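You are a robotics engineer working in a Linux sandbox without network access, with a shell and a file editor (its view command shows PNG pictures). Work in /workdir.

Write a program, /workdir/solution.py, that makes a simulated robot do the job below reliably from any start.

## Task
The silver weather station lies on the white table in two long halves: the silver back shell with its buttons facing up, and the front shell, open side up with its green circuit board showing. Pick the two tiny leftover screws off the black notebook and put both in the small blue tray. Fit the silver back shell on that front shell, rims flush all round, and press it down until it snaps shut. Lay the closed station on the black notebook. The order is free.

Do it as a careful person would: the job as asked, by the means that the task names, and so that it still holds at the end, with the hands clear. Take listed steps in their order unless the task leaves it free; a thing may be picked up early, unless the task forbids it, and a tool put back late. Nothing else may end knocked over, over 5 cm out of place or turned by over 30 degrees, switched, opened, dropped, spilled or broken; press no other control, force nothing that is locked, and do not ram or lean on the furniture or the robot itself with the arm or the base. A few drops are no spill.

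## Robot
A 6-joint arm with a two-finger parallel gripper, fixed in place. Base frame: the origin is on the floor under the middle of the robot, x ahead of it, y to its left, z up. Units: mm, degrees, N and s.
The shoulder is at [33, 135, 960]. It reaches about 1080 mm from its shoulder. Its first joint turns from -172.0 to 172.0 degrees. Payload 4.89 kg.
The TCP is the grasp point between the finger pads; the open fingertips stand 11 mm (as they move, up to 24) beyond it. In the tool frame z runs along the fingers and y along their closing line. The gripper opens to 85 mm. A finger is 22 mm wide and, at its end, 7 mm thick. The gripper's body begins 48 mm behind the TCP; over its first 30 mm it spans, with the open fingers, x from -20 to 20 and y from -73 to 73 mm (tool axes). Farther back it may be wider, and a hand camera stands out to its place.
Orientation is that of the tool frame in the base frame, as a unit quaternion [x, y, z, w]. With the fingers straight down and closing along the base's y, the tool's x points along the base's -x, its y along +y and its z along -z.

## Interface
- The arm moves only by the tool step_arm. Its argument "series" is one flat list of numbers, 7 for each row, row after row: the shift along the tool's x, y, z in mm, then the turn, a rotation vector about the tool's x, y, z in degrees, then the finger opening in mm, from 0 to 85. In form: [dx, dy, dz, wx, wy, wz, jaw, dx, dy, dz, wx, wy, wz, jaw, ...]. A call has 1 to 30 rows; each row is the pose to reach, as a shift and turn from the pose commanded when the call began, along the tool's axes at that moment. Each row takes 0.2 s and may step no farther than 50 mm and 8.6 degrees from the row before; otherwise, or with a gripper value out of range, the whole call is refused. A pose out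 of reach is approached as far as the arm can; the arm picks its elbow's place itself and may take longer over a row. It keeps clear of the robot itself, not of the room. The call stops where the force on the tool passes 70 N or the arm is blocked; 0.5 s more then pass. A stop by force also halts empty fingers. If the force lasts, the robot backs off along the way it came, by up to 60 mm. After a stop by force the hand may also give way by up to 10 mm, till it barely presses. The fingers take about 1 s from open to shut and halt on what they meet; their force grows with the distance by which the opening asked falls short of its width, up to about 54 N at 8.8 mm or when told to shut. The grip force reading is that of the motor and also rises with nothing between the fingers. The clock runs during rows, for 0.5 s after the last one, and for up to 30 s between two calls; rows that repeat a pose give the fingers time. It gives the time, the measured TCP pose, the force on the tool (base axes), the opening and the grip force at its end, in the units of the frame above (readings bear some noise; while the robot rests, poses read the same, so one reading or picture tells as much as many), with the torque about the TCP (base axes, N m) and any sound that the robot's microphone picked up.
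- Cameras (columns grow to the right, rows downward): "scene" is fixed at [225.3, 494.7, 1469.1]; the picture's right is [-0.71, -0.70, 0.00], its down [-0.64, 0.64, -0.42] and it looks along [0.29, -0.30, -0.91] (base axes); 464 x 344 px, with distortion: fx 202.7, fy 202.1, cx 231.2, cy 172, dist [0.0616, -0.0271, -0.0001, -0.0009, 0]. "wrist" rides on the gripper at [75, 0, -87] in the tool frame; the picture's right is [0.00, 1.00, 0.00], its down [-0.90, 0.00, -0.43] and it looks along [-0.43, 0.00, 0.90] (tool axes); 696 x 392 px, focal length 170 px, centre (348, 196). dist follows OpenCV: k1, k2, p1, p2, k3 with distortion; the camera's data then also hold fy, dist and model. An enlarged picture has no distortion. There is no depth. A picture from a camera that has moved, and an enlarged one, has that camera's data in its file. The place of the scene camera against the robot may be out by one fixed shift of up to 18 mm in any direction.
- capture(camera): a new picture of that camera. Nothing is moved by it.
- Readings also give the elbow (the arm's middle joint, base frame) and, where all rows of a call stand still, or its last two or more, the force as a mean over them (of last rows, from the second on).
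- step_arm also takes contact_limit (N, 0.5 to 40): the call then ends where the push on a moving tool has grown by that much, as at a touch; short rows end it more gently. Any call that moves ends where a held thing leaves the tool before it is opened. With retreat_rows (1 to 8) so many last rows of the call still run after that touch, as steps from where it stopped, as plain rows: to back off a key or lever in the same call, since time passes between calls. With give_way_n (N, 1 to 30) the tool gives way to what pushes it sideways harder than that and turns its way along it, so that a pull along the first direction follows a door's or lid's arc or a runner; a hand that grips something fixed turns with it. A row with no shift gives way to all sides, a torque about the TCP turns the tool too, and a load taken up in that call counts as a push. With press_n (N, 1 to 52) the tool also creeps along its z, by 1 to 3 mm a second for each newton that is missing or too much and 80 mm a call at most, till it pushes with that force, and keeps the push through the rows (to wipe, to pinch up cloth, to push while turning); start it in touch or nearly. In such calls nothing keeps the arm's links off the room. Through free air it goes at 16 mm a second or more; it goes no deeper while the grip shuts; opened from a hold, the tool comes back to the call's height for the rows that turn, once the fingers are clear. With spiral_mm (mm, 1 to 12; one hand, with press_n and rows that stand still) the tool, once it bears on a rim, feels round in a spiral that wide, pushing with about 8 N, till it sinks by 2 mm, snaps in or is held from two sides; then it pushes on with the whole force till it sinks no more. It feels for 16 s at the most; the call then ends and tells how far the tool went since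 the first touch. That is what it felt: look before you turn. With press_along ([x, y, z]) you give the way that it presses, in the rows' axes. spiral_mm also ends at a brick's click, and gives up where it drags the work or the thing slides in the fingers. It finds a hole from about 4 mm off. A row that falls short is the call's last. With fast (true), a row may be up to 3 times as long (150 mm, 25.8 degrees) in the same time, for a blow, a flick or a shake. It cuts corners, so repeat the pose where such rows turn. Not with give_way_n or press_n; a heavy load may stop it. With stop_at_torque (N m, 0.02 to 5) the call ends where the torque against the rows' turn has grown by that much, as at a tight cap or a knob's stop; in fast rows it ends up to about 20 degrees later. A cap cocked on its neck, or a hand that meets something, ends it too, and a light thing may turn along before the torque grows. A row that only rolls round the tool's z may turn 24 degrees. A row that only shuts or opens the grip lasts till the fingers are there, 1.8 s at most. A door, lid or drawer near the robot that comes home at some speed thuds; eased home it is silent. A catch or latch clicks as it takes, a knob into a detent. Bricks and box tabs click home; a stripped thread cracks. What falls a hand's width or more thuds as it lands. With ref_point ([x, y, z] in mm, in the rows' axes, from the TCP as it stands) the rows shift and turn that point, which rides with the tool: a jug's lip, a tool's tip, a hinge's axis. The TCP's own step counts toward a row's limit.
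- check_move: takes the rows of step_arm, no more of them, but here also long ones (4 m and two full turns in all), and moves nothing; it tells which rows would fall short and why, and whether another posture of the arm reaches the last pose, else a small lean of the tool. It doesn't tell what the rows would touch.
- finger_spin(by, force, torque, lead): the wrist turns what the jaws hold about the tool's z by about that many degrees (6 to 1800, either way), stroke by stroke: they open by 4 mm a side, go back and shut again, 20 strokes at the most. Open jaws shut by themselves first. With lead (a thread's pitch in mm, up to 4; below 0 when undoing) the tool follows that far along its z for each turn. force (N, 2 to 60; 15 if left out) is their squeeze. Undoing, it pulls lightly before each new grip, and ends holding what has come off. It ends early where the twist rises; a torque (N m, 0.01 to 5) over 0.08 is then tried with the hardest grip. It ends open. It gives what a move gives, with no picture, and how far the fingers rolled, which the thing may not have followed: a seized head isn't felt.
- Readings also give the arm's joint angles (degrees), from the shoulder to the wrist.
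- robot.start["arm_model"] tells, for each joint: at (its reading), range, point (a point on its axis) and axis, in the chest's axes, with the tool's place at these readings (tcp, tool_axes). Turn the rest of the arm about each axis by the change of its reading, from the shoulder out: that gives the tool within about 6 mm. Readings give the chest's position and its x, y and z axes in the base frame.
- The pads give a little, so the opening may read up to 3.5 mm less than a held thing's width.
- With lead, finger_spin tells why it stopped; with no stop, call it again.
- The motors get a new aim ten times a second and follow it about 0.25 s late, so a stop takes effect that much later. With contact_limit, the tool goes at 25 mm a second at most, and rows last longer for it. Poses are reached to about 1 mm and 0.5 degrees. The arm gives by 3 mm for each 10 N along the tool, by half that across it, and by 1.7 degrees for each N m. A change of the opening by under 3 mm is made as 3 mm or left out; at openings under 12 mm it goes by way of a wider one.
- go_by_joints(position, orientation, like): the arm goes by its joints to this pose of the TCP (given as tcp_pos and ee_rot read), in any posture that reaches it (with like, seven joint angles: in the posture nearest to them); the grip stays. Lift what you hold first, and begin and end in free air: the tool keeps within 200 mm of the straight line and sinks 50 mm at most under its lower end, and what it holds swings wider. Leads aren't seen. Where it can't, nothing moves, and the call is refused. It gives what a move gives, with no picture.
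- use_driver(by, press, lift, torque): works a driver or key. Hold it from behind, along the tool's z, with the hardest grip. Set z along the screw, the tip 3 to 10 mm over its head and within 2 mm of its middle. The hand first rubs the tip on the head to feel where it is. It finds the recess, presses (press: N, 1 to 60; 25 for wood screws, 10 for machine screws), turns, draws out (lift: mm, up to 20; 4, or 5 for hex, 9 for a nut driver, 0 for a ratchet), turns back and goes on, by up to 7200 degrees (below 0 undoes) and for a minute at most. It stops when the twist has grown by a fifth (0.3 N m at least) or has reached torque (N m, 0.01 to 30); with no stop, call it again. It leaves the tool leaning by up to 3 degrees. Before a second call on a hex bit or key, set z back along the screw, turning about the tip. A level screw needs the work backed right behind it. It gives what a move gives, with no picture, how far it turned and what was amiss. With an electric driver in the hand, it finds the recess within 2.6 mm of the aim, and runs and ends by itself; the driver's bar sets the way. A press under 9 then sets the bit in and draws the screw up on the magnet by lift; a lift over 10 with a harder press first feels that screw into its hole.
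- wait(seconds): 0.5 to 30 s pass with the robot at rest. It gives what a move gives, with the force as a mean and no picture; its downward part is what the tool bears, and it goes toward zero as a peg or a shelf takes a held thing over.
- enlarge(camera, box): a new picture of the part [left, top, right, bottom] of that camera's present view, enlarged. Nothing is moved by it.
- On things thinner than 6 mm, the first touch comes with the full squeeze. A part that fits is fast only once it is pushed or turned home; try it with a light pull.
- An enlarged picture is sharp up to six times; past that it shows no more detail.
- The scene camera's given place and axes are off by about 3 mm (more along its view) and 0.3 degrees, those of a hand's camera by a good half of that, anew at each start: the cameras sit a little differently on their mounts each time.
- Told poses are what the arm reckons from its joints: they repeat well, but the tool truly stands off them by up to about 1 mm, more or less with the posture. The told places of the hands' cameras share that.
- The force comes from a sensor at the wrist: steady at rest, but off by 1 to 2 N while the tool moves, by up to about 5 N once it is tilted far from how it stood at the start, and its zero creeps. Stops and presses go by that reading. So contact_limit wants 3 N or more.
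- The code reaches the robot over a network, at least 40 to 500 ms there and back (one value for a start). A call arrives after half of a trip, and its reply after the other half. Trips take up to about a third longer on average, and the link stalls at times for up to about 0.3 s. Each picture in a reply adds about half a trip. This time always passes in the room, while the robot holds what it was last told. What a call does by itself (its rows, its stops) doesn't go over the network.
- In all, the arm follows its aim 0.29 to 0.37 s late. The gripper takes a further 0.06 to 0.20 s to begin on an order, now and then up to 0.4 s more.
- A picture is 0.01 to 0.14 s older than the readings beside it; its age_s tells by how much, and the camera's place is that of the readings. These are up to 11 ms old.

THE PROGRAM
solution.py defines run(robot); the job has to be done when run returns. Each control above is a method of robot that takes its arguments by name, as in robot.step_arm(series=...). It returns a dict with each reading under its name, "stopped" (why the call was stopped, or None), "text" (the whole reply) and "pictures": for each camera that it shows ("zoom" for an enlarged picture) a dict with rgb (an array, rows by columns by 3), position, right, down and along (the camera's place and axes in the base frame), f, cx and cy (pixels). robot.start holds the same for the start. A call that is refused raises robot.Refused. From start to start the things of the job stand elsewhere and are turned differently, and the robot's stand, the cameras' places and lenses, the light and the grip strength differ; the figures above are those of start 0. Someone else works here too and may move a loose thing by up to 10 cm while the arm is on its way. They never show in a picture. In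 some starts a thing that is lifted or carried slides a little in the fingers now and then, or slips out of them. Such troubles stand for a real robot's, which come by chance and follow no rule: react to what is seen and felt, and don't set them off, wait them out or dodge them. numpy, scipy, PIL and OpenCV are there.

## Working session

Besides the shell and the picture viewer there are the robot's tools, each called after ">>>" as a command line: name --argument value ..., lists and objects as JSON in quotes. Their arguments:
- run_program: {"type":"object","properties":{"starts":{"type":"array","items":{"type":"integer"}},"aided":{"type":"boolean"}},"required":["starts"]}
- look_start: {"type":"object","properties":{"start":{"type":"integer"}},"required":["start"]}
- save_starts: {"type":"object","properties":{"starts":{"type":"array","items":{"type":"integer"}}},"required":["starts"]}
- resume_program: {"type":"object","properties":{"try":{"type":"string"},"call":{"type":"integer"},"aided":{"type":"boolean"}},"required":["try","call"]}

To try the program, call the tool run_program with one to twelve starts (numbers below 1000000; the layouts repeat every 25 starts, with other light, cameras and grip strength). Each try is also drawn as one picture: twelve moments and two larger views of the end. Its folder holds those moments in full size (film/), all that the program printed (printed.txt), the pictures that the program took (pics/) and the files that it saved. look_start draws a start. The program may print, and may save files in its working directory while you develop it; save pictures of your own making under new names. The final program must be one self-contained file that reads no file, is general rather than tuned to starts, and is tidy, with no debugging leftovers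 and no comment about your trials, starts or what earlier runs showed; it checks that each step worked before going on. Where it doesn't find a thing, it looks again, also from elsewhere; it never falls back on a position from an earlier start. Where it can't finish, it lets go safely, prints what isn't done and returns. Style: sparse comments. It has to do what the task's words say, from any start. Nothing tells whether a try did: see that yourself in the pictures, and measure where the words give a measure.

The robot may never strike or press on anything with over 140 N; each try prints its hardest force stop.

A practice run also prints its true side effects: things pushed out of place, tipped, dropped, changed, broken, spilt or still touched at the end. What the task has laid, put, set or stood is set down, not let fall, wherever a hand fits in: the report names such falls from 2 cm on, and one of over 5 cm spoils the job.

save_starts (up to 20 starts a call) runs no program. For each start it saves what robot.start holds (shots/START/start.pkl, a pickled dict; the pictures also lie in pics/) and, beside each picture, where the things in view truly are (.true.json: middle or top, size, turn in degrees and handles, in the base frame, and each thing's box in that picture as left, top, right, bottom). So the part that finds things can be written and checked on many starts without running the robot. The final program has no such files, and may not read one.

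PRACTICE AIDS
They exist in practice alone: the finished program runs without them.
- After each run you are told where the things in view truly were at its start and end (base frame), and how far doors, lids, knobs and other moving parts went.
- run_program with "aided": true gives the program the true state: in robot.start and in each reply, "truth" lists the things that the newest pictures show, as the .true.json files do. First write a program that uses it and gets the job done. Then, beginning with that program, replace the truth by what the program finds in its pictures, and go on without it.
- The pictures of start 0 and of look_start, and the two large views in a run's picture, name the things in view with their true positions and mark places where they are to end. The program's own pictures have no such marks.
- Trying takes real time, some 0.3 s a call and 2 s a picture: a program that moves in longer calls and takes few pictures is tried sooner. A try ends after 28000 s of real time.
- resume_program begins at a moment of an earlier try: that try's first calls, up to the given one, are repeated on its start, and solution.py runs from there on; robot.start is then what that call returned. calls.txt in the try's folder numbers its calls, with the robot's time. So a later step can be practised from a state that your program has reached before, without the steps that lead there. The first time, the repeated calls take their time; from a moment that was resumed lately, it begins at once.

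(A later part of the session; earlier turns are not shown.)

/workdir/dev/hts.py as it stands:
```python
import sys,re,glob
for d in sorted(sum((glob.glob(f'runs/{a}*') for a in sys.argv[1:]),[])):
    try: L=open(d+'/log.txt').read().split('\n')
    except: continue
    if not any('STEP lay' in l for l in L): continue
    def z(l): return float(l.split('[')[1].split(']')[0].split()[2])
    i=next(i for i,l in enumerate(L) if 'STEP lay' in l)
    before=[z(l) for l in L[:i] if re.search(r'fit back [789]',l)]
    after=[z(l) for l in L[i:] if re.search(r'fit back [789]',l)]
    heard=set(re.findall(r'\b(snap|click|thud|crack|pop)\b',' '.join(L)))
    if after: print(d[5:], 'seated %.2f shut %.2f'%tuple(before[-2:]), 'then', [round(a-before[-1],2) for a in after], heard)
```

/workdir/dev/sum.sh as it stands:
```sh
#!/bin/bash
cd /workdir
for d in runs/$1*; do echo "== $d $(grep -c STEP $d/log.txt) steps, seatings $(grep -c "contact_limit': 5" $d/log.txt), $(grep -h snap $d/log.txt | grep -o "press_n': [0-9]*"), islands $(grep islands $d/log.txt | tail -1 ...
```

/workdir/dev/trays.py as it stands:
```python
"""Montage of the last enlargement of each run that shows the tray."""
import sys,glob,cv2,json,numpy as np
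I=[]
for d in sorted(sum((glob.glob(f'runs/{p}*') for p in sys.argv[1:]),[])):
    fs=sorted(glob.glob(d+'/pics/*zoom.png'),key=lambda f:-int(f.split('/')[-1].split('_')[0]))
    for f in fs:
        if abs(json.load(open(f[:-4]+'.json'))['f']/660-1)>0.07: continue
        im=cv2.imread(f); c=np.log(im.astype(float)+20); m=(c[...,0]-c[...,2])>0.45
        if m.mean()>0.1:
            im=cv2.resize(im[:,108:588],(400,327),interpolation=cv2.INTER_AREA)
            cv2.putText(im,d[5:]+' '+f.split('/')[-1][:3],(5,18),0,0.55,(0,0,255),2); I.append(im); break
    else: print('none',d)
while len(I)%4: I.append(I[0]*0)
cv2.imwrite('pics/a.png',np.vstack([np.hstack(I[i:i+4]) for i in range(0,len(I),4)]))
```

View /workdir/pics/a.png

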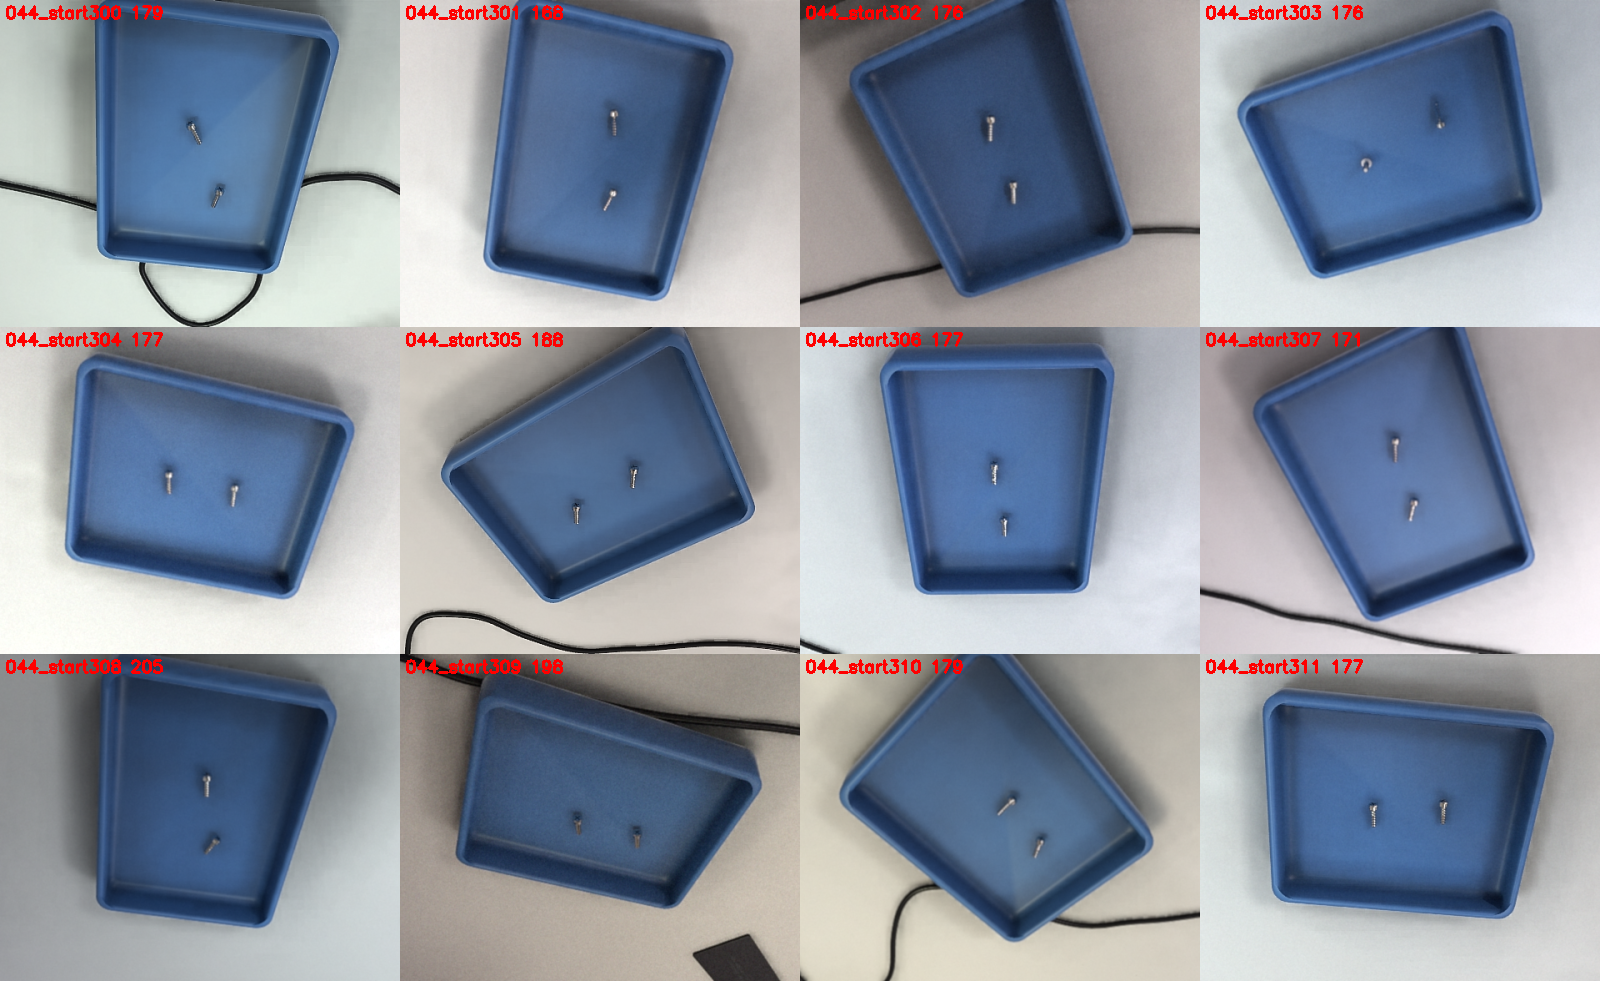

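>>> run_program --starts '[312,313,314,315,316,317,318,319,320,321,322,323]'

```text
start 312: the program ran to its end; ended at 320 s after 216 calls; force stops 0; side effects: none; picture: runs/045_start312/film.png
truly, at the start (base frame, mm): screw tray middle [822.0, 599.0, 768.0], turned -122.0 degrees; silver weather station middle [495.0, 566.0, 767.0], turned -45.0 degrees; notebook middle [679.0, 354.0, 766.0], turned 45.0 degrees
truly, at the end (base frame, mm): screw tray middle [822.0, 599.0, 768.0], turned -122.0 degrees; case screw middle [833.0, 621.0, 766.0], turned 105.0 degrees; silver weather station middle [680.0, 356.0, 780.0], turned -45.0 degrees; notebook middle [680.0, 353.0, 766.0], turned 45.0 degrees; silver station back shell middle [680.0, 356.0, 794.0], turned -45.0 degrees; silver station unit button middle [716.0, 329.0, 802.0], slid to -0.0 (shut 0.0, open 1.0); silver station hour button middle [708.0, 320.0, 802.0], slid to -0.0 (shut 0.0, open 1.0); silver station channel button middle [725.0, 337.0, 802.0], slid to -0.0 (shut 0.0, open 1.0); silver station alarm button middle [699.0, 312.0, 802.0], slid to -0.0 (shut 0.0, open 1.0); silver station battery cover middle [629.0, 407.0, 804.0], turned -45.0 degrees; stand cord middle [794.0, 572.0, 765.0]; charger second slot spring middle [894.0, 545.0, 783.0], slid to -0.0 (shut 0.0, open 2.0); charger start button middle [960.0, 487.0, 788.0], slid to -0.0 (shut 0.0, open 1.0); charger first slot spring middle [912.0, 566.0, 783.0], slid to -0.0 (shut 0.0, open 2.0); battery charger middle [944.0, 520.0, 773.0], turned -41.0 degrees; stand adapter plug middle [1119.0, 267.0, 890.0], turned -135.0 degrees
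truly, parts that move: silver station talk button slides from 0 (shut) to 1 (open) mm: -0 at the start, -0 to -0 on the way, -0 at the end; tester button slides from 0 (shut) to 1 (open) mm: -0 at the start, -0 to -0 on the way, -0 at the end; silver station unit button slides from 0 (shut) to 1 (open) mm: -0 at the start, -0 to -0 on the way, -0 at the end; silver station hour button slides from 0 (shut) to 1 (open) mm: -0 at the start, -0 to -0 on the way, -0 at the end; silver station channel button slides from 0 (shut) to 1 (open) mm: -0 at the start, -0 to -0 on the way, -0 at the end; silver station alarm button slides from 0 (shut) to 1 (open) mm: -0 at the start, -0 to -0 on the way, -0 at the end; charger start button slides from 0 (shut) to 1 (open) mm: -0 at the start, -0 to -0 on the way, -0 at the end; grey station talk button slides from 0 (shut) to 1 (open) mm: -0 at the start, -0 to -0 on the way, -0 at the end

start 313: the program ran to its end; ended at 332 s after 194 calls; force stops 0; side effects: none; picture: runs/045_start313/film.png
truly, at the start (base frame, mm): screw tray middle [479.0, 685.0, 768.0], turned -38.0 degrees; silver weather station middle [495.0, 495.0, 767.0], turned -45.0 degrees; notebook middle [679.0, 283.0, 766.0], turned 45.0 degrees; silver station back shell middle [283.0, 707.0, 770.0], turned -45.0 degrees; silver station battery cover middle [232.0, 758.0, 779.0], turned -45.0 degrees
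truly, at the end (base frame, mm): screw tray middle [479.0, 685.0, 768.0], turned -38.0 degrees; silver weather station middle [681.0, 282.0, 780.0], turned -45.0 degrees; notebook middle [679.0, 283.0, 766.0], turned 45.0 degrees; silver station back shell middle [681.0, 282.0, 794.0], turned -45.0 degrees; silver station hour button middle [708.0, 246.0, 802.0], slid to -0.0 (shut 0.0, open 1.0); silver station unit button middle [717.0, 254.0, 802.0], slid to -0.0 (shut 0.0, open 1.0); silver station alarm button middle [700.0, 237.0, 802.0], slid to -0.0 (shut 0.0, open 1.0); silver station channel button middle [725.0, 263.0, 802.0], slid to -0.0 (shut 0.0, open 1.0); silver station battery cover middle [630.0, 332.0, 804.0], turned -45.0 degrees; stand cord middle [794.0, 501.0, 765.0]; charger second slot spring middle [895.0, 474.0, 783.0], slid to -0.0 (shut 0.0, open 2.0); charger start button middle [960.0, 416.0, 788.0], slid to -0.0 (shut 0.0, open 1.0); charger first slot spring middle [912.0, 494.0, 783.0], slid to -0.0 (shut 0.0, open 2.0); battery charger middle [944.0, 449.0, 773.0], turned -41.0 degrees; stand adapter plug middle [1119.0, 196.0, 890.0], turned -135.0 degrees
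truly, parts that move: silver station alarm button slides from 0 (shut) to 1 (open) mm: -0 at the start, -0 to -0 on the way, -0 at the end; silver station hour button slides from 0 (shut) to 1 (open) mm: -0 at the start, -0 to -0 on the way, -0 at the end; silver station unit button slides from 0 (shut) to 1 (open) mm: -0 at the start, -0 to -0 on the way, -0 at the end; silver station channel button slides from 0 (shut) to 1 (open) mm: -0 at the start, -0 to -0 on the way, -0 at the end; silver station talk button slides from 0 (shut) to 1 (open) mm: -0 at the start, -0 to -0 on the way, -0 at the end; tester button slides from 0 (shut) to 1 (open) mm: -0 at the start, -0 to -0 on the way, -0 at the end; battery tester slot spring slides from 0 (shut) to 2 (open) mm: -0 at the start, -0 to -0 on the way, -0 at the end; sensor channel switch slides from 0 (shut) to 16 (open) mm: 0 at the start, 0 to 0 on the way, 0 at the end

start 314: the program ran to its end; ended at 252 s after 196 calls; force stops 0; side effects: none; picture: runs/045_start314/film.png
truly, at the start (base frame, mm): screw tray middle [529.0, 721.0, 768.0], turned 134.0 degrees; silver weather station middle [530.0, 530.0, 767.0], turned -45.0 degrees; notebook middle [714.0, 318.0, 766.0], turned 45.0 degrees; silver station back shell middle [318.0, 743.0, 770.0], turned -45.0 degrees; silver station battery cover middle [268.0, 793.0, 779.0], turned -45.0 degrees
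truly, at the end (base frame, mm): screw tray middle [529.0, 721.0, 768.0], turned 134.0 degrees; silver weather station middle [716.0, 318.0, 780.0], turned -45.0 degrees; notebook middle [714.0, 318.0, 766.0], turned 45.0 degrees; silver station back shell middle [716.0, 318.0, 794.0], turned -45.0 degrees; silver station hour button middle [744.0, 282.0, 802.0], slid to -0.0 (shut 0.0, open 1.0); silver station unit button middle [752.0, 290.0, 802.0], slid to -0.0 (shut 0.0, open 1.0); silver station alarm button middle [735.0, 273.0, 802.0], slid to -0.0 (shut 0.0, open 1.0); silver station channel button middle [761.0, 299.0, 802.0], slid to -0.0 (shut 0.0, open 1.0); silver station battery cover middle [666.0, 368.0, 804.0], turned -45.0 degrees; stand cord middle [829.0, 536.0, 765.0]; charger second slot spring middle [930.0, 509.0, 783.0], slid to -0.0 (shut 0.0, open 2.0); charger start button middle [996.0, 451.0, 788.0], slid to -0.0 (shut 0.0, open 1.0); charger first slot spring middle [948.0, 530.0, 783.0], slid to -0.0 (shut 0.0, open 2.0); battery charger middle [979.0, 484.0, 773.0], turned -41.0 degrees
truly, parts that move: silver station alarm button slides from 0 (shut) to 1 (open) mm: -0 at the start, -0 to -0 on the way, -0 at the end; silver station talk button slides from 0 (shut) to 1 (open) mm: -0 at the start, -0 to -0 on the way, -0 at the end; tester button slides from 0 (shut) to 1 (open) mm: -0 at the start, -0 to -0 on the way, -0 at the end; silver station hour button slides from 0 (shut) to 1 (open) mm: -0 at the start, -0 to -0 on the way, -0 at the end; silver station unit button slides from 0 (shut) to 1 (open) mm: -0 at the start, -0 to -0 on the way, -0 at the end; silver station channel button slides from 0 (shut) to 1 (open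) mm: -0 at the start, -0 to -0 on the way, -0 at the end; charger second slot spring slides from 0 (shut) to 2 (open) mm: -0 at the start, -0 to -0 on the way, -0 at the end; charger first slot spring slides from 0 (shut) to 2 (open) mm: -0 at the start, -0 to -0 on the way, -0 at the end

start 315: the program ran to its end; ended at 239 s after 188 calls; force stops 0; side effects: none; picture: runs/045_start315/film.png
truly, at the start (base frame, mm): screw tray middle [730.0, 553.0, 768.0], turned -86.0 degrees; silver weather station middle [530.0, 531.0, 767.0], turned -45.0 degrees; notebook middle [714.0, 318.0, 766.0], turned 45.0 degrees; silver station back shell middle [318.0, 743.0, 770.0], turned -45.0 degrees
truly, at the end (base frame, mm): case screw middle [732.0, 545.0, 765.0], turned 143.0 degrees; screw tray middle [730.0, 553.0, 768.0], turned -86.0 degrees; silver weather station middle [716.0, 317.0, 780.0], turned -45.0 degrees; notebook middle [718.0, 317.0, 766.0], turned 45.0 degrees; silver station back shell middle [716.0, 317.0, 794.0], turned -45.0 degrees; silver station unit button middle [752.0, 289.0, 802.0], slid to -0.0 (shut 0.0, open 1.0); silver station hour button middle [743.0, 281.0, 802.0], slid to -0.0 (shut 0.0, open 1.0); silver station channel button middle [760.0, 298.0, 802.0], slid to -0.0 (shut 0.0, open 1.0); silver station alarm button middle [735.0, 272.0, 802.0], slid to -0.0 (shut 0.0, open 1.0); silver station battery cover middle [665.0, 367.0, 804.0], turned -45.0 degrees; stand cord middle [829.0, 536.0, 765.0]; charger second slot spring middle [930.0, 510.0, 783.0], slid to -0.0 (shut 0.0, open 2.0); charger start button middle [996.0, 452.0, 788.0], slid to -0.0 (shut 0.0, open 1.0); charger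 first slot spring middle [947.0, 530.0, 783.0], slid to -0.0 (shut 0.0, open 2.0); battery charger middle [979.0, 485.0, 773.0], turned -41.0 degrees; stand adapter plug middle [1155.0, 232.0, 890.0], turned -135.0 degrees
truly, parts that move: silver station alarm button slides from 0 (shut) to 1 (open) mm: -0 at the start, -0 to -0 on the way, -0 at the end; silver station talk button slides from 0 (shut) to 1 (open) mm: -0 at the start, -0 to -0 on the way, -0 at the end; tester button slides from 0 (shut) to 1 (open) mm: -0 at the start, -0 to -0 on the way, -0 at the end; silver station hour button slides from 0 (shut) to 1 (open) mm: -0 at the start, -0 to -0 on the way, -0 at the end; silver station unit button slides from 0 (shut) to 1 (open) mm: -0 at the start, -0 to -0 on the way, -0 at the end; silver station channel button slides from 0 (shut) to 1 (open) mm: -0 at the start, -0 to -0 on the way, -0 at the end; battery tester slot spring slides from 0 (shut) to 2 (open) mm: -0 at the start, -0 to -0 on the way, -0 at the end; charger start button slides from 0 (shut) to 1 (open) mm: -0 at the start, -0 to -0 on the way, -0 at the end
clear_screws: stopped in row 13: the held thing left the tool; the commanded pose is now the measured one

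start 316: the program ran to its end; ended at 237 s after 192 calls; force stops 0; side effects: none; picture: runs/045_start316/film.png
truly, at the start (base frame, mm): screw tray middle [691.0, 550.0, 768.0], turned -126.0 degrees; silver weather station middle [530.0, 460.0, 767.0], turned -45.0 degrees; notebook middle [714.0, 248.0, 766.0], turned 45.0 degrees
truly, at the end (base frame, mm): screw tray middle [691.0, 550.0, 768.0], turned -126.0 degrees; silver weather station middle [715.0, 248.0, 780.0], turned -45.0 degrees; notebook middle [714.0, 248.0, 766.0], turned 45.0 degrees; silver station back shell middle [715.0, 248.0, 794.0], turned -45.0 degrees; silver station unit button middle [751.0, 221.0, 802.0], slid to -0.0 (shut 0.0, open 1.0); silver station hour button middle [742.0, 212.0, 802.0], slid to -0.0 (shut 0.0, open 1.0); silver station channel button middle [759.0, 229.0, 802.0], slid to -0.0 (shut 0.0, open 1.0); silver station alarm button middle [734.0, 204.0, 802.0], slid to -0.0 (shut 0.0, open 1.0); silver station battery cover middle [664.0, 299.0, 804.0], turned -45.0 degrees; stand cord middle [829.0, 466.0, 765.0]; charger second slot spring middle [930.0, 439.0, 783.0], slid to -0.0 (shut 0.0, open 2.0); charger start button middle [996.0, 381.0, 788.0], slid to -0.0 (shut 0.0, open 1.0); charger first slot spring middle [947.0, 459.0, 783.0], slid to -0.0 (shut 0.0, open 2.0); battery charger middle [979.0, 414.0, 773.0], turned -41.0 degrees; stand adapter plug middle [1155.0, 161.0, 890.0], turned -135.0 degrees; sponge middle [1096.0, 467.0, 776.0]
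truly, parts that move: silver station talk button slides from 0 (shut) to 1 (open) mm: -0 at the start, -0 to -0 on the way, -0 at the end; silver station alarm button slides from 0 (shut) to 1 (open) mm: -0 at the start, -0 to -0 on the way, -0 at the end; silver station hour button slides from 0 (shut) to 1 (open) mm: -0 at the start, -0 to -0 on the way, -0 at the end; silver station unit button slides from 0 (shut) to 1 (open) mm: -0 at the start, -0 to -0 on the way, -0 at the end; silver station channel button slides from 0 (shut) to 1 (open) mm: -0 at the start, -0 to -0 on the way, -0 at the end; tester button slides from 0 (shut) to 1 (open) mm: -0 at the start, -0 to -0 on the way, -0 at the end; charger second slot spring slides from 0 (shut) to 2 (open) mm: -0 at the start, -0 to -0 on the way, -0 at the end; charger start button slides from 0 (shut) to 1 (open) mm: -0 at the start, -0 to -0 on the way, -0 at the end

start 317: the program ran to its end; ended at 261 s after 195 calls; force stops 0; side effects: none; picture: runs/045_start317/film.png
truly, at the start (base frame, mm): screw tray middle [811.0, 433.0, 768.0], turned -147.0 degrees; silver weather station middle [566.0, 495.0, 767.0], turned -45.0 degrees; notebook middle [750.0, 283.0, 766.0], turned 45.0 degrees
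truly, at the end (base frame, mm): screw tray middle [811.0, 433.0, 768.0], turned -147.0 degrees; silver weather station middle [754.0, 283.0, 780.0], turned -45.0 degrees; notebook middle [753.0, 281.0, 766.0], turned 45.0 degrees; silver station back shell middle [754.0, 283.0, 794.0], turned -45.0 degrees; silver station unit button middle [790.0, 255.0, 802.0], slid to -0.0 (shut 0.0, open 1.0); silver station hour button middle [782.0, 247.0, 802.0], slid to -0.0 (shut 0.0, open 1.0); silver station channel button middle [799.0, 264.0, 802.0], slid to -0.0 (shut 0.0, open 1.0); silver station alarm button middle [773.0, 238.0, 802.0], slid to -0.0 (shut 0.0, open 1.0); silver station battery cover middle [704.0, 333.0, 804.0], turned -45.0 degrees; stand cord middle [865.0, 501.0, 765.0]; charger second slot spring middle [965.0, 474.0, 783.0], slid to -0.0 (shut 0.0, open 2.0); charger start button middle [1031.0, 416.0, 788.0], slid to -0.0 (shut 0.0, open 1.0); charger first slot spring middle [983.0, 494.0, 783.0], slid to -0.0 (shut 0.0, open 2.0); battery charger middle [1015.0, 449.0, 773.0], turned -41.0 degrees; stand adapter plug middle [1190.0, 196.0, 890.0], turned -135.0 degrees; sponge middle [1131.0, 502.0, 776.0]
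truly, parts that move: silver station alarm button slides from 0 (shut) to 1 (open) mm: -0 at the start, -0 to -0 on the way, -0 at the end; silver station hour button slides from 0 (shut) to 1 (open) mm: -0 at the start, -0 to -0 on the way, -0 at the end; silver station unit button slides from 0 (shut) to 1 (open) mm: -0 at the start, -0 to -0 on the way, -0 at the end; silver station channel button slides from 0 (shut) to 1 (open) mm: -0 at the start, -0 to -0 on the way, -0 at the end; silver station talk button slides from 0 (shut) to 1 (open) mm: -0 at the start, -0 to -0 on the way, -0 at the end; tester button slides from 0 (shut) to 1 (open) mm: -0 at the start, -0 to -0 on the way, -0 at the end; charger start button slides from 0 (shut) to 1 (open) mm: -0 at the start, -0 to -0 on the way, -0 at the end; grey station talk button slides from 0 (shut) to 1 (open) mm: -0 at the start, -0 to -0 on the way, -0 at the end

start 318: the program ran to its end; ended at 218 s after 210 calls; force stops 0; side effects: none; picture: runs/045_start318/film.png
truly, at the start (base frame, mm): screw tray middle [913.0, 588.0, 768.0], turned -164.0 degrees; silver weather station middle [601.0, 530.0, 767.0], turned -45.0 degrees; notebook middle [785.0, 318.0, 766.0], turned 45.0 degrees
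truly, at the end (base frame, mm): case screw middle [918.0, 595.0, 766.0], turned -75.0 degrees; screw tray middle [913.0, 588.0, 768.0], turned -164.0 degrees; case screw middle [912.0, 600.0, 766.0], turned 99.0 degrees; silver weather station middle [788.0, 317.0, 780.0], turned -44.0 degrees; notebook middle [787.0, 318.0, 766.0], turned 46.0 degrees; silver station back shell middle [788.0, 317.0, 794.0], turned -44.0 degrees; silver station unit button middle [824.0, 290.0, 802.0], slid to -0.0 (shut 0.0, open 1.0); silver station hour button middle [816.0, 281.0, 802.0], slid to -0.0 (shut 0.0, open 1.0); silver station channel button middle [833.0, 298.0, 802.0], slid to -0.0 (shut 0.0, open 1.0); silver station alarm button middle [808.0, 272.0, 802.0], slid to -0.0 (shut 0.0, open 1.0); silver station battery cover middle [737.0, 367.0, 804.0], turned -44.0 degrees; stand cord middle [900.0, 536.0, 765.0]; charger second slot spring middle [1001.0, 509.0, 783.0], slid to -0.0 (shut 0.0, open 2.0); charger start button middle [1067.0, 451.0, 788.0], slid to -0.0 (shut 0.0, open 1.0); charger first slot spring middle [1018.0, 530.0, 783.0], slid to -0.0 (shut 0.0, open 2.0); battery charger middle [1050.0, 484.0, 773.0], turned -41.0 degrees
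truly, parts that move: silver station alarm button slides from 0 (shut) to 1 (open) mm: -0 at the start, -0 to -0 on the way, -0 at the end; silver station hour button slides from 0 (shut) to 1 (open) mm: -0 at the start, -0 to -0 on the way, -0 at the end; silver station unit button slides from 0 (shut) to 1 (open) mm: -0 at the start, -0 to -0 on the way, -0 at the end; silver station channel button slides from 0 (shut) to 1 (open) mm: -0 at the start, -0 to -0 on the way, -0 at the end; silver station talk button slides from 0 (shut) to 1 (open) mm: -0 at the start, -0 to -0 on the way, -0 at the end; tester button slides from 0 (shut) to 1 (open) mm: -0 at the start, -0 to -0 on the way, -0 at the end; charger start button slides from 0 (shut) to 1 (open) mm: -0 at the start, -0 to -0 on the way, -0 at the end; grey station talk button slides from 0 (shut) to 1 (open) mm: -0 at the start, -0 to -0 on the way, -0 at the end

start 319: the program ran to its end; ended at 284 s after 205 calls; force stops 0; side effects: none; picture: runs/045_start319/film.png
truly, at the start (base frame, mm): screw tray middle [699.0, 576.0, 768.0], turned -38.0 degrees; silver weather station middle [495.0, 566.0, 767.0], turned -45.0 degrees; notebook middle [679.0, 354.0, 766.0], turned 45.0 degrees; silver station back shell middle [283.0, 778.0, 770.0], turned -45.0 degrees; silver station battery cover middle [232.0, 829.0, 779.0], turned -45.0 degrees
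truly, at the end (base frame, mm): case screw middle [709.0, 571.0, 766.0], turned -28.0 degrees; screw tray middle [700.0, 576.0, 768.0], turned -38.0 degrees; case screw middle [690.0, 585.0, 766.0], turned 151.0 degrees; silver weather station middle [678.0, 353.0, 780.0], turned -45.0 degrees; notebook middle [679.0, 354.0, 766.0], turned 45.0 degrees; silver station back shell middle [678.0, 353.0, 794.0], turned -45.0 degrees; silver station unit button middle [714.0, 325.0, 802.0], slid to -0.0 (shut 0.0, open 1.0); silver station hour button middle [705.0, 316.0, 802.0], slid to -0.0 (shut 0.0, open 1.0); silver station channel button middle [722.0, 333.0, 802.0], slid to -0.0 (shut 0.0, open 1.0); silver station alarm button middle [697.0, 308.0, 802.0], slid to -0.0 (shut 0.0, open 1.0); silver station battery cover middle [628.0, 403.0, 804.0], turned -45.0 degrees; stand cord middle [794.0, 571.0, 765.0]; charger second slot spring middle [895.0, 545.0, 783.0], slid to -0.0 (shut 0.0, open 2.0); charger start button middle [960.0, 487.0, 788.0], slid to -0.0 (shut 0.0, open 1.0); charger first slot spring middle [912.0, 565.0, 783.0], slid to -0.0 (shut 0.0, open 2.0); battery charger middle [944.0, 520.0, 773.0], turned -41.0 degrees
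truly, parts that move: silver station talk button slides from 0 (shut) to 1 (open) mm: -0 at the start, -0 to -0 on the way, -0 at the end; tester button slides from 0 (shut) to 1 (open) mm: -0 at the start, -0 to -0 on the way, -0 at the end; silver station hour button slides from 0 (shut) to 1 (open) mm: -0 at the start, -0 to -0 on the way, -0 at the end; silver station unit button slides from 0 (shut) to 1 (open) mm: -0 at the start, -0 to -0 on the way, -0 at the end; silver station alarm button slides from 0 (shut) to 1 (open) mm: -0 at the start, -0 to -0 on the way, -0 at the end; silver station channel button slides from 0 (shut) to 1 (open) mm: -0 at the start, -0 to -0 on the way, -0 at the end; charger start button slides from 0 (shut) to 1 (open) mm: -0 at the start, -0 to -0 on the way, -0 at the end; grey station talk button slides from 0 (shut) to 1 (open) mm: -0 at the start, -0 to -0 on the way, -0 at the end

start 320: the program ran to its end; ended at 302 s after 236 calls; force stops 0; side effects: none; picture: runs/045_start320/film.png
truly, at the start (base frame, mm): screw tray middle [614.0, 732.0, 769.0], turned -147.0 degrees; silver weather station middle [530.0, 531.0, 767.0], turned -45.0 degrees; notebook middle [714.0, 318.0, 766.0], turned 45.0 degrees; silver station back shell middle [318.0, 743.0, 770.0], turned -45.0 degrees; silver station battery cover middle [268.0, 793.0, 779.0], turned -45.0 degrees
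truly, at the end (base frame, mm): screw tray middle [613.0, 732.0, 769.0], turned -146.0 degrees; silver weather station middle [718.0, 319.0, 780.0], turned -44.0 degrees; notebook middle [718.0, 319.0, 766.0], turned 46.0 degrees; silver station back shell middle [718.0, 319.0, 794.0], turned -44.0 degrees; silver station unit button middle [754.0, 292.0, 802.0], slid to -0.0 (shut 0.0, open 1.0); silver station hour button middle [746.0, 284.0, 802.0], slid to -0.0 (shut 0.0, open 1.0); silver station channel button middle [763.0, 301.0, 802.0], slid to -0.0 (shut 0.0, open 1.0); silver station alarm button middle [738.0, 275.0, 802.0], slid to -0.0 (shut 0.0, open 1.0); silver station battery cover middle [667.0, 369.0, 804.0], turned -44.0 degrees; stand cord middle [830.0, 537.0, 765.0]; charger second slot spring middle [930.0, 510.0, 783.0], slid to -0.0 (shut 0.0, open 2.0); charger start button middle [996.0, 452.0, 788.0], slid to -0.0 (shut 0.0, open 1.0); charger first slot spring middle [947.0, 530.0, 783.0], slid to -0.0 (shut 0.0, open 2.0); battery charger middle [979.0, 485.0, 773.0], turned -41.0 degrees; stand adapter plug middle [1155.0, 232.0, 890.0], turned -135.0 degrees; sponge middle [1096.0, 538.0, 776.0]
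truly, parts that move: silver station alarm button slides from 0 (shut) to 1 (open) mm: -0 at the start, -0 to -0 on the way, -0 at the end; silver station talk button slides from 0 (shut) to 1 (open) mm: -0 at the start, -0 to -0 on the way, -0 at the end; tester button slides from 0 (shut) to 1 (open) mm: -0 at the start, -0 to -0 on the way, -0 at the end; silver station unit button slides from 0 (shut) to 1 (open) mm: -0 at the start, -0 to -0 on the way, -0 at the end; silver station hour button slides from 0 (shut) to 1 (open) mm: -0 at the start, -0 to -0 on the way, -0 at the end; silver station channel button slides from 0 (shut) to 1 (open) mm: -0 at the start, -0 to -0 on the way, -0 at the end; sensor send button slides from 0 (shut) to 1 (open) mm: -0 at the start, -0 to -0 on the way, -0 at the end; charger second slot spring slides from 0 (shut) to 2 (open) mm: -0 at the start, -0 to -0 on the way, -0 at the end
clear_screws: stopped in row 1: the held thing left the tool; the commanded pose is now the measured one
clear_screws: the screw slipped

start 321: the program ran to its end; ended at 232 s after 201 calls; force stops 1, the hardest at 92 N; side effects: none; picture: runs/045_start321/film.png
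truly, at the start (base frame, mm): screw tray middle [657.0, 577.0, 768.0], turned 172.0 degrees; silver weather station middle [530.0, 531.0, 767.0], turned -45.0 degrees; notebook middle [714.0, 318.0, 766.0], turned 45.0 degrees; silver station back shell middle [318.0, 743.0, 770.0], turned -45.0 degrees; silver station battery cover middle [268.0, 793.0, 779.0], turned -45.0 degrees
truly, at the end (base frame, mm): screw tray middle [657.0, 577.0, 768.0], turned 172.0 degrees; silver weather station middle [722.0, 316.0, 780.0], turned -43.0 degrees; notebook middle [723.0, 317.0, 766.0], turned 47.0 degrees; silver station back shell middle [722.0, 316.0, 794.0], turned -43.0 degrees; silver station unit button middle [759.0, 289.0, 802.0], slid to -0.0 (shut 0.0, open 1.0); silver station hour button middle [751.0, 280.0, 802.0], slid to -0.0 (shut 0.0, open 1.0); silver station channel button middle [767.0, 298.0, 802.0], slid to -0.0 (shut 0.0, open 1.0); silver station alarm button middle [742.0, 272.0, 802.0], slid to -0.0 (shut 0.0, open 1.0); silver station battery cover middle [670.0, 365.0, 804.0], turned -43.0 degrees; stand cord middle [829.0, 536.0, 765.0]; charger second slot spring middle [930.0, 510.0, 783.0], slid to -0.0 (shut 0.0, open 2.0); charger start button middle [996.0, 452.0, 788.0], slid to -0.0 (shut 0.0, open 1.0); charger first slot spring middle [947.0, 530.0, 783.0], slid to -0.0 (shut 0.0, open 2.0); battery charger middle [979.0, 485.0, 773.0], turned -41.0 degrees; sponge middle [1096.0, 538.0, 776.0]; battery charger cord middle [1154.0, 361.0, 779.0]
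truly, parts that move: silver station alarm button slides from 0 (shut) to 1 (open) mm: -0 at the start, -0 to -0 on the way, -0 at the end; silver station talk button slides from 0 (shut) to 1 (open) mm: -0 at the start, -0 to -0 on the way, -0 at the end; tester button slides from 0 (shut) to 1 (open) mm: -0 at the start, -0 to -0 on the way, -0 at the end; silver station hour button slides from 0 (shut) to 1 (open) mm: -0 at the start, -0 to -0 on the way, -0 at the end; silver station unit button slides from 0 (shut) to 1 (open) mm: -0 at the start, -0 to -0 on the way, -0 at the end; silver station channel button slides from 0 (shut) to 1 (open) mm: -0 at the start, -0 to -0 on the way, -0 at the end; charger start button slides from 0 (shut) to 1 (open) mm: -0 at the start, -0 to -0 on the way, -0 at the end; charger second slot spring slides from 0 (shut) to 2 (open) mm: -0 at the start, -0 to -0 on the way, -0 at the end

start 322: the program ran to its end; ended at 546 s after 702 calls; force stops 0; side effects: none; picture: runs/045_start322/film.png
truly, at the start (base frame, mm): screw tray middle [636.0, 791.0, 769.0], turned -137.0 degrees; silver weather station middle [566.0, 566.0, 767.0], turned -45.0 degrees; notebook middle [750.0, 354.0, 766.0], turned 45.0 degrees
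truly, at the end (base frame, mm): case screw middle [632.0, 795.0, 767.0], turned -38.0 degrees; screw tray middle [636.0, 791.0, 769.0], turned -137.0 degrees; case screw middle [652.0, 807.0, 768.0], turned -41.0 degrees; silver weather station middle [753.0, 354.0, 780.0], turned -44.0 degrees; notebook middle [753.0, 354.0, 766.0], turned 46.0 degrees; weather station stand middle [603.0, 991.0, 789.0], turned -89.0 degrees; grey station front shell middle [755.0, 979.0, 784.0], turned -83.0 degrees; grey station back shell middle [780.0, 967.0, 769.0], turned -78.0 degrees; grey station battery cover middle [873.0, 790.0, 762.0], turned -109.0 degrees; cross-head screwdriver middle [449.0, 937.0, 769.0], turned -25.0 degrees; toffee bag middle [916.0, 894.0, 769.0]; stand cord middle [865.0, 571.0, 765.0]; sensor channel switch middle [424.0, 1095.0, 789.0], slid to 0.0 (shut 0.0, open 16.0); silver station battery cover middle [702.0, 404.0, 804.0], turned -44.0 degrees; outdoor sensor middle [424.0, 1110.0, 773.0], turned -37.0 degrees; rechargeable battery middle [1014.0, 731.0, 771.0], turned 50.0 degrees
truly, parts that move: silver station alarm button slides from 0 (shut) to 1 (open) mm: -0 at the start, -0 to -0 on the way, -0 at the end; silver station hour button slides from 0 (shut) to 1 (open) mm: -0 at the start, -0 to -0 on the way, -0 at the end; silver station talk button slides from 0 (shut) to 1 (open) mm: -0 at the start, -0 to -0 on the way, -0 at the end; tester button slides from 0 (shut) to 1 (open) mm: -0 at the start, -0 to -0 on the way, -0 at the end; silver station unit button slides from 0 (shut) to 1 (open) mm: -0 at the start, -0 to -0 on the way, -0 at the end; silver station channel button slides from 0 (shut) to 1 (open) mm: -0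 at the start, -0 to -0 on the way, -0 at the end; sensor channel switch slides from 0 (shut) to 16 (open) mm: 0 at the start, 0 to 0 on the way, 0 at the end; charger first slot spring slides from 0 (shut) to 2 (open) mm: -0 at the start, -0 to -0 on the way, -0 at the end
clear_screws: stopped in row 10: the held thing left the tool; the commanded pose is now the measured one
clear_screws: a screw is not in the tray
clear_screws: a screw is not in the tray
clear_screws: a screw is not in the tray

start 323: the program ran to its end; ended at 308 s after 191 calls; force stops 0; side effects: none; picture: runs/045_start323/film.png
truly, at the start (base frame, mm): screw tray middle [658.0, 576.0, 768.0], turned 40.0 degrees; silver weather station middle [530.0, 530.0, 767.0], turned -45.0 degrees; notebook middle [714.0, 318.0, 766.0], turned 45.0 degrees; silver station back shell middle [318.0, 743.0, 770.0], turned -45.0 degrees
truly, at the end (base frame, mm): screw tray middle [661.0, 572.0, 768.0], turned 39.0 degrees; silver weather station middle [715.0, 317.0, 780.0], turned -45.0 degrees; notebook middle [718.0, 317.0, 766.0], turned 45.0 degrees; silver station back shell middle [715.0, 317.0, 794.0], turned -45.0 degrees; silver station unit button middle [751.0, 289.0, 802.0], slid to -0.0 (shut 0.0, open 1.0); silver station hour button middle [743.0, 281.0, 802.0], slid to -0.0 (shut 0.0, open 1.0); silver station channel button middle [760.0, 298.0, 802.0], slid to -0.0 (shut 0.0, open 1.0); silver station alarm button middle [734.0, 272.0, 802.0], slid to -0.0 (shut 0.0, open 1.0); silver station battery cover middle [665.0, 368.0, 804.0], turned -45.0 degrees; stand cord middle [829.0, 536.0, 765.0]; charger second slot spring middle [930.0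, 509.0, 783.0], slid to -0.0 (shut 0.0, open 2.0); charger start button middle [996.0, 451.0, 788.0], slid to -0.0 (shut 0.0, open 1.0); charger first slot spring middle [948.0, 530.0, 783.0], slid to -0.0 (shut 0.0, open 2.0); battery charger middle [979.0, 484.0, 773.0], turned -41.0 degrees; stand adapter plug middle [1155.0, 231.0, 890.0], turned -135.0 degrees; sponge middle [1096.0, 537.0, 776.0]
truly, parts that move: silver station alarm button slides from 0 (shut) to 1 (open) mm: -0 at the start, -0 to -0 on the way, -0 at the end; silver station hour button slides from 0 (shut) to 1 (open) mm: -0 at the start, -0 to -0 on the way, -0 at the end; silver station talk button slides from 0 (shut) to 1 (open) mm: -0 at the start, -0 to -0 on the way, -0 at the end; tester button slides from 0 (shut) to 1 (open) mm: -0 at the start, -0 to -0 on the way, -0 at the end; silver station unit button slides from 0 (shut) to 1 (open) mm: -0 at the start, -0 to -0 on the way, -0 at the end; silver station channel button slides from 0 (shut) to 1 (open) mm: -0 at the start, -0 to -0 on the way, -0 at the end; battery tester slot spring slides from 0 (shut) to 2 (open) mm: -0 at the start, -0 to -0 on the way, -0 at the end; charger start button slides from 0 (shut) to 1 (open) mm: -0 at the start, -0 to -0 on the way, -0 at the end
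```

```bash
cd /workdir && dev/sum.sh 045; python3 dev/trays.py 045; python3 dev/hts.py 045
```

```text
== runs/045_start312 3 steps, seatings 2, press_n': 45, islands  [(17, -8, -5), (16, 23, 3)]
     > 208.1 [633.1, 358.0, 803.3] [-0.1, 0.2, 0.3] 0.0 4.7 {} stopped in row 4: the held thing left the tool; the commanded pose 
MISS
== runs/045_start313 3 steps, seatings 2, press_n': 38, islands  [(13, 14, 1), (12, -13, 3)]
== runs/045_start314 3 steps, seatings 2, press_n': 30, islands  [(14, -14, -3), (14, 9, -2)]
== runs/045_start315 4 steps, seatings 2, press_n': 30, islands  [(10, -9, -1), (12, 17, 9)]
     > 175.8 [716.5, 518.1, 809.1] [0.0, -0.2, 0.5] 0.0 3.4 {} stopped in row 13: the held thing left the tool; the commanded pose
clear_screws: stopped in row 13: the held thing left the tool; the commanded pose is now the measured one
== runs/045_start316 3 steps, seatings 2, press_n': 45, islands  [(9, -14, -3), (12, 14, -1)]
== runs/045_start317 3 steps, seatings 2, press_n': 38, islands  [(16, 13, 1), (14, -12, 4)]
== runs/045_start318 3 steps, seatings 2, press_n': 38, islands  [(15, 3, 4), (15, -2, 12)]
== runs/045_start319 3 steps, seatings 2, press_n': 30, islands  [(13, -10, -1), (12, 13, 0)]
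     > 133.5 [723.4, 346.6, 803.6] [0.2, -0.4, 0.3] 0.0 37.3 {} stopped in row 4: the held thing left the tool; the commanded pose
MISS
== runs/045_start320 5 steps, seatings 2, press_n': 38, islands  [(5, -37, -10), (15, 15, 3)]
     > 126.0 [758.2, 312.3, 809.1] [0.0, 0.1, -0.3] 0.0 42.4 {} stopped in row 1: the held thing left the tool; the commanded pose
     > 179.7 [604.9, 727.0, 800.0] [0.0, 0.3, -0.4] 0.0 42.4 {'contact_limit': 3} stopped in row 8: the held thing left the tool; 
clear_screws: stopped in row 1: the held thing left the tool; the commanded pose is now the measured one
clear_screws: the screw slipped
== runs/045_start321 3 steps, seatings 2, press_n': 30, islands  [(11, 7, 0), (11, -14, 2)]
MISS
== runs/045_start322 7 steps, seatings 2, press_n': 45, islands  [(14, 21, 0), (14, -4, 5)]
     > 172.9 [750.9, 514.8, 810.4] [-0.4, 0.5, 0.0] 0.0 45.7 {} stopped in row 10: the held thing left the tool; the commanded pos
stray search [722. 500. 762.]
stray search [855. 570. 762.]
stray search [590. 430. 762.]
stray search [621. 648. 762.]
stray search [788. 332. 762.]
stray search [923. 404. 762.]
stray search [756. 720. 762.]
stray search [650. 261. 762.]
stray search [484. 575. 762.]
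stray search [630. 848. 762.]
stray search [488. 769. 762.]
stray search [813. 155. 762.]
stray search [722. 500. 762.]
stray search [855. 570. 762.]
stray search [590. 430. 762.]
stray search [621. 648. 762.]
stray search [788. 332. 762.]
stray search [923. 404. 762.]
stray search [756. 720. 762.]
stray search [650. 261. 762.]
stray search [484. 575. 762.]
stray search [630. 848. 762.]
stray search [488. 769. 762.]
stray search [813. 155. 762.]
stray search [722. 500. 762.]
stray search [855. 570. 762.]
stray search [590. 430. 762.]
stray search [621. 648. 762.]
stray search [788. 332. 762.]
stray search [923. 404. 762.]
stray search [756. 720. 762.]
stray search [650. 261. 762.]
stray search [484. 575. 762.]
stray search [630. 848. 762.]
stray search [488. 769. 762.]
stray search [813. 155. 762.]
stray search [722. 500. 762.]
clear_screws: stopped in row 10: the held thing left the tool; the commanded pose is now the measured one
clear_screws: a screw is not in the tray
clear_screws: a screw is not in the tray
clear_screws: a screw is not in the tray
== runs/045_start323 3 steps, seatings 2, press_n': 45, islands  [(13, -11, 1), (15, 15, 12)]
045_start312 seated 791.21 shut 790.15 then [0.03, 12.95] {'snap'}
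045_start313 seated 793.29 shut 792.03 then [0.22, 13.33] {'snap'}
045_start314 seated 789.86 shut 788.56 then [0.3, 13.18] {'snap'}
045_start315 seated 789.04 shut 787.75 then [0.01, 12.85] {'snap'}
045_start316 seated 791.38 shut 789.92 then [0.42, 13.37] {'snap'}
045_start317 seated 793.84 shut 792.51 then [0.01, 13.17] {'snap'}
045_start318 seated 795.34 shut 793.97 then [-0.12, 13.22] {'snap'}
045_start319 seated 789.73 shut 788.41 then [0.22, 13.06] {'snap'}
045_start320 seated 791.32 shut 790.29 then [-0.4, 12.92] {'snap'}
045_start321 seated 788.24 shut 787.47 then [-0.08, 12.8] {'snap'}
045_start322 seated 793.90 shut 792.66 then [-0.03, 12.98] {'snap'}
045_start323 seated 788.98 shut 787.87 then [-0.06, 13.06] {'snap'}
```

View /workdir/pics/a.png

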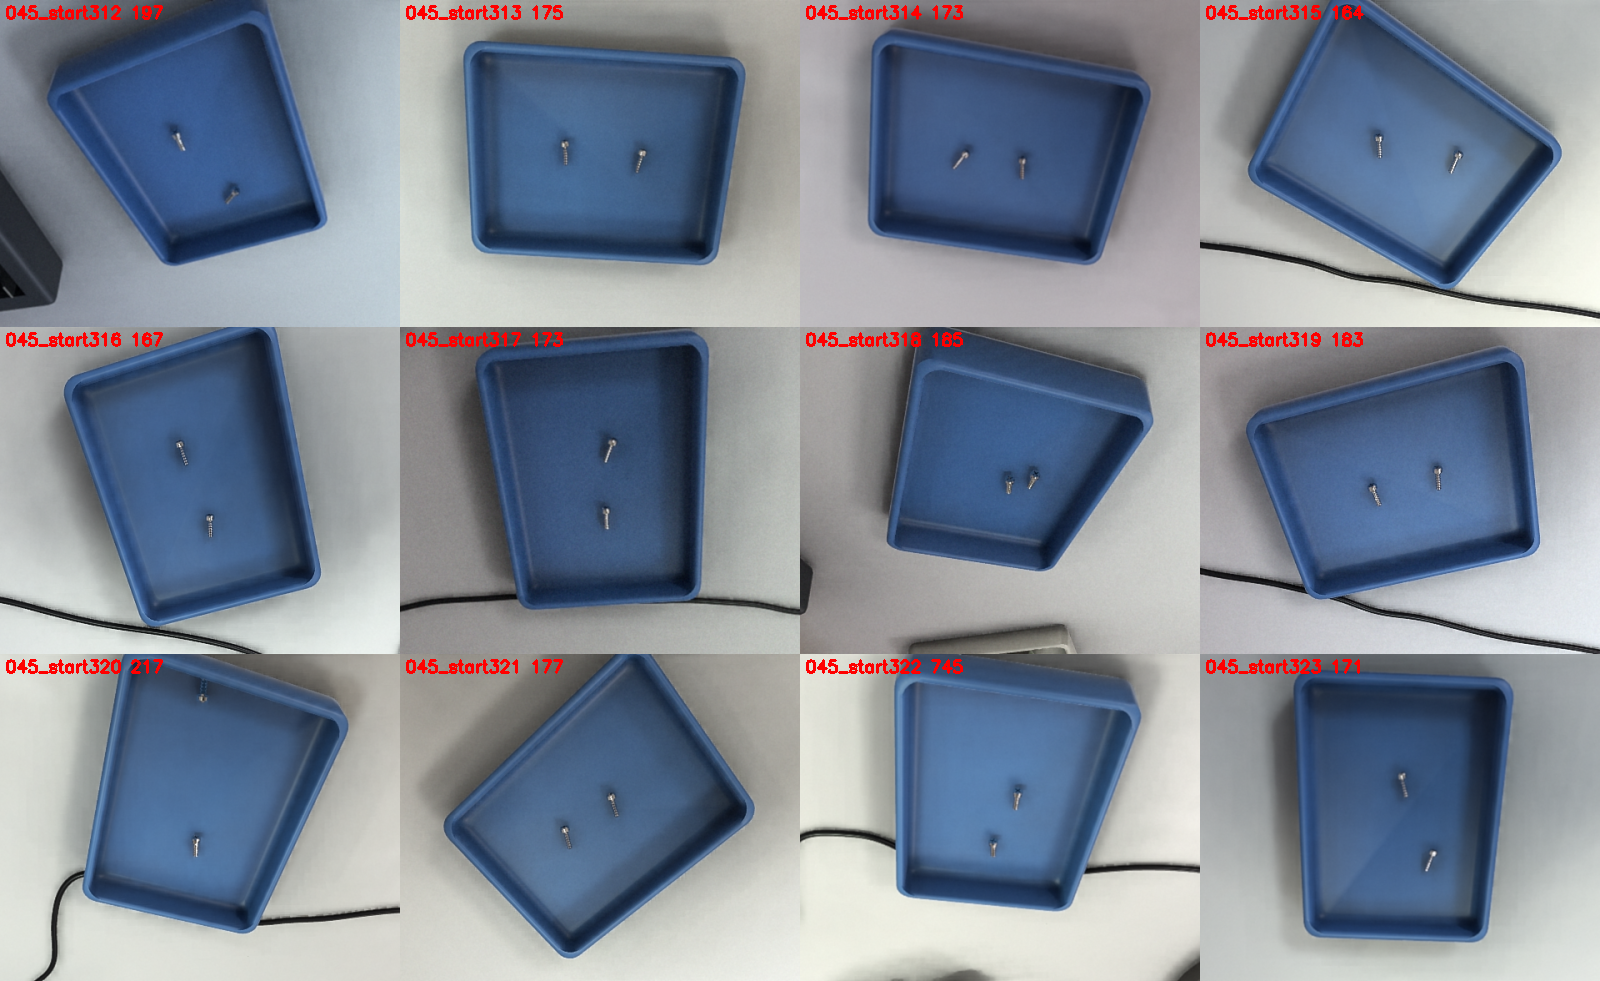

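```bash
cd /workdir && ls runs | tail -3 && grep -n -B9 -A8 'MISS' runs/045_start321/log.txt | grep -v blob | cut -c1-190; echo; grep -vE 'blob|spot|stray|fit ' runs/045_start322/log.txt | tail -32 | cut -c1-150
```

```text
045_start321
045_start322
045_start323
153-   screw [667.82 316.91 774.5 ] ypr[-121.63    0.      0.  ]
154-   pinch 0 0 0
155-     > 140.1 [669.7, 317.9, 830.4] [0.2, 0.6, 0.5] 14.0 0.0 {}   
156-     > 142.5 [667.6, 316.4, 800.2] [0.5, 0.6, 0.6] 14.0 0.1 {'contact_limit': 8}   
157-     > 144.5 [667.4, 316.4, 796.4] [0.4, 0.4, 0.7] 14.0 0.0 {'contact_limit': 3} stopped in row 7: the force on the tool changed by as much as was asked; the commanded pose now lies on t
158-     > 146.0 [667.4, 316.4, 796.4] [0.3, 0.3, 0.5] 9.4 0.0 {}   
159-     > 147.1 [667.4, 316.3, 796.3] [-2.3, -0.6, 11.1] 10.1 0.3 {}   
160-     > 149.2 [667.4, 316.9, 796.8] [-2.0, 0.1, 11.7] 2.8 42.7 {}   
161-     > 150.2 [668.4, 317.0, 799.2] [0.5, 0.4, 4.8] 0.0 38.1 {} stopped in row 3: the force on the tool passed its limit at 92 N (the readings are from after the stop); the commanded pose
162:MISS
163-   pinch 0 0 0
164-     > 152.9 [668.5, 316.7, 827.7] [0.5, 0.2, 0.3] 50.4 0.1 {'contact_limit': 8}   
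168-   screw [669.31 319.66 774.5 ] ypr[-123.89    0.      0.  ]
169-   pinch 0 0 0
170-     > 154.9 [668.5, 316.7, 827.7] [0.6, 0.1, 0.4] 14.3 0.0 {}   

   held [ -7.86  -0.29 -11.08] ypr[ 1.7992e+02 -6.0000e-02  1.7981e+02]
     > 490.9 [748.9, 358.0, 794.9] [0.4, 0.4, 0.6] 85.3 0.0 {}   
     > 492.6 [748.7, 357.8, 865.7] [0.3, -0.5, 0.0] 85.3 0.1 {}   
STEP clear_screws
find tray
     > 498.0 [618.6, 765.9, 953.3] [0.2, -0.3, 0.2] 85.3 0.0 {}   
     > 500.9 [627.6, 776.6, 886.5] [0.5, -0.6, 0.0] 85.3 0.0 {}   
   islands [(14, -4, 5)]
     > 504.6 [755.6, 522.2, 871.5] [-0.4, 0.0, -0.3] 85.3 0.0 {}   
   pinch 0 0 0
     > 508.9 [677.5, 524.4, 855.8] [0.3, -0.3, -0.1] 50.4 0.0 {}   
     > 511.8 [677.8, 524.4, 817.4] [0.4, -0.4, 0.7] 50.4 0.0 {'contact_limit': 8}   
   screw [676.84 525.3  761.5 ] ypr[-85.37   0.     0.  ]
   pinch 0 0 0
     > 513.9 [677.8, 524.5, 817.4] [0.6, -0.2, 0.5] 14.4 0.1 {}   
     > 516.4 [676.8, 525.0, 787.5] [0.0, -0.1, 0.5] 14.4 0.1 {'contact_limit': 8}   
     > 518.3 [676.6, 525.3, 784.3] [0.3, -0.1, 0.9] 14.4 0.1 {'contact_limit': 3} stopped in row 6: the force on the tool changed by as much as was as
     > 519.8 [676.6, 525.4, 784.3] [0.6, -0.2, 0.4] 8.6 0.0 {}   
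     > 520.9 [676.9, 525.4, 784.1] [-2.4, -1.5, 10.2] 8.6 0.1 {}   
     > 523.0 [677.4, 525.3, 783.8] [-0.5, -0.7, 9.3] 3.2 42.7 {}   
     > 524.5 [676.8, 525.7, 790.9] [0.2, -0.1, -0.2] 3.2 42.5 {}   
     > 526.4 [676.5, 525.6, 809.6] [0.6, 0.1, 0.0] 3.2 42.7 {}   
     > 530.7 [642.6, 793.9, 812.2] [0.2, -0.2, -0.6] 3.2 42.6 {}   
     > 535.2 [642.9, 794.6, 792.9] [0.1, -0.4, 2.2] 3.2 43.0 {'contact_limit': 3} stopped in row 16: the force on the tool changed by as much as was a
     > 536.1 [642.7, 794.3, 792.9] [0.6, -0.2, 0.3] 3.2 42.1 {}   
     > 537.6 [642.6, 794.4, 792.8] [0.4, -0.3, 0.1] 14.0 0.0 {}   
     > 539.5 [642.4, 794.2, 854.3] [0.7, -0.3, -0.9] 14.0 0.0 {}   
find tray
     > 541.5 [616.9, 765.8, 951.0] [0.8, -0.5, -0.3] 85.3 0.1 {}   
     > 544.4 [625.0, 775.5, 884.5] [0.7, -0.5, -0.1] 85.3 0.0 {}   
   islands [(14, 21, 0), (14, -4, 5)]
     > 546.1 [625.0, 775.5, 884.5] [0.6, 0.0, 0.0] 85.3 0.1 {}   
```

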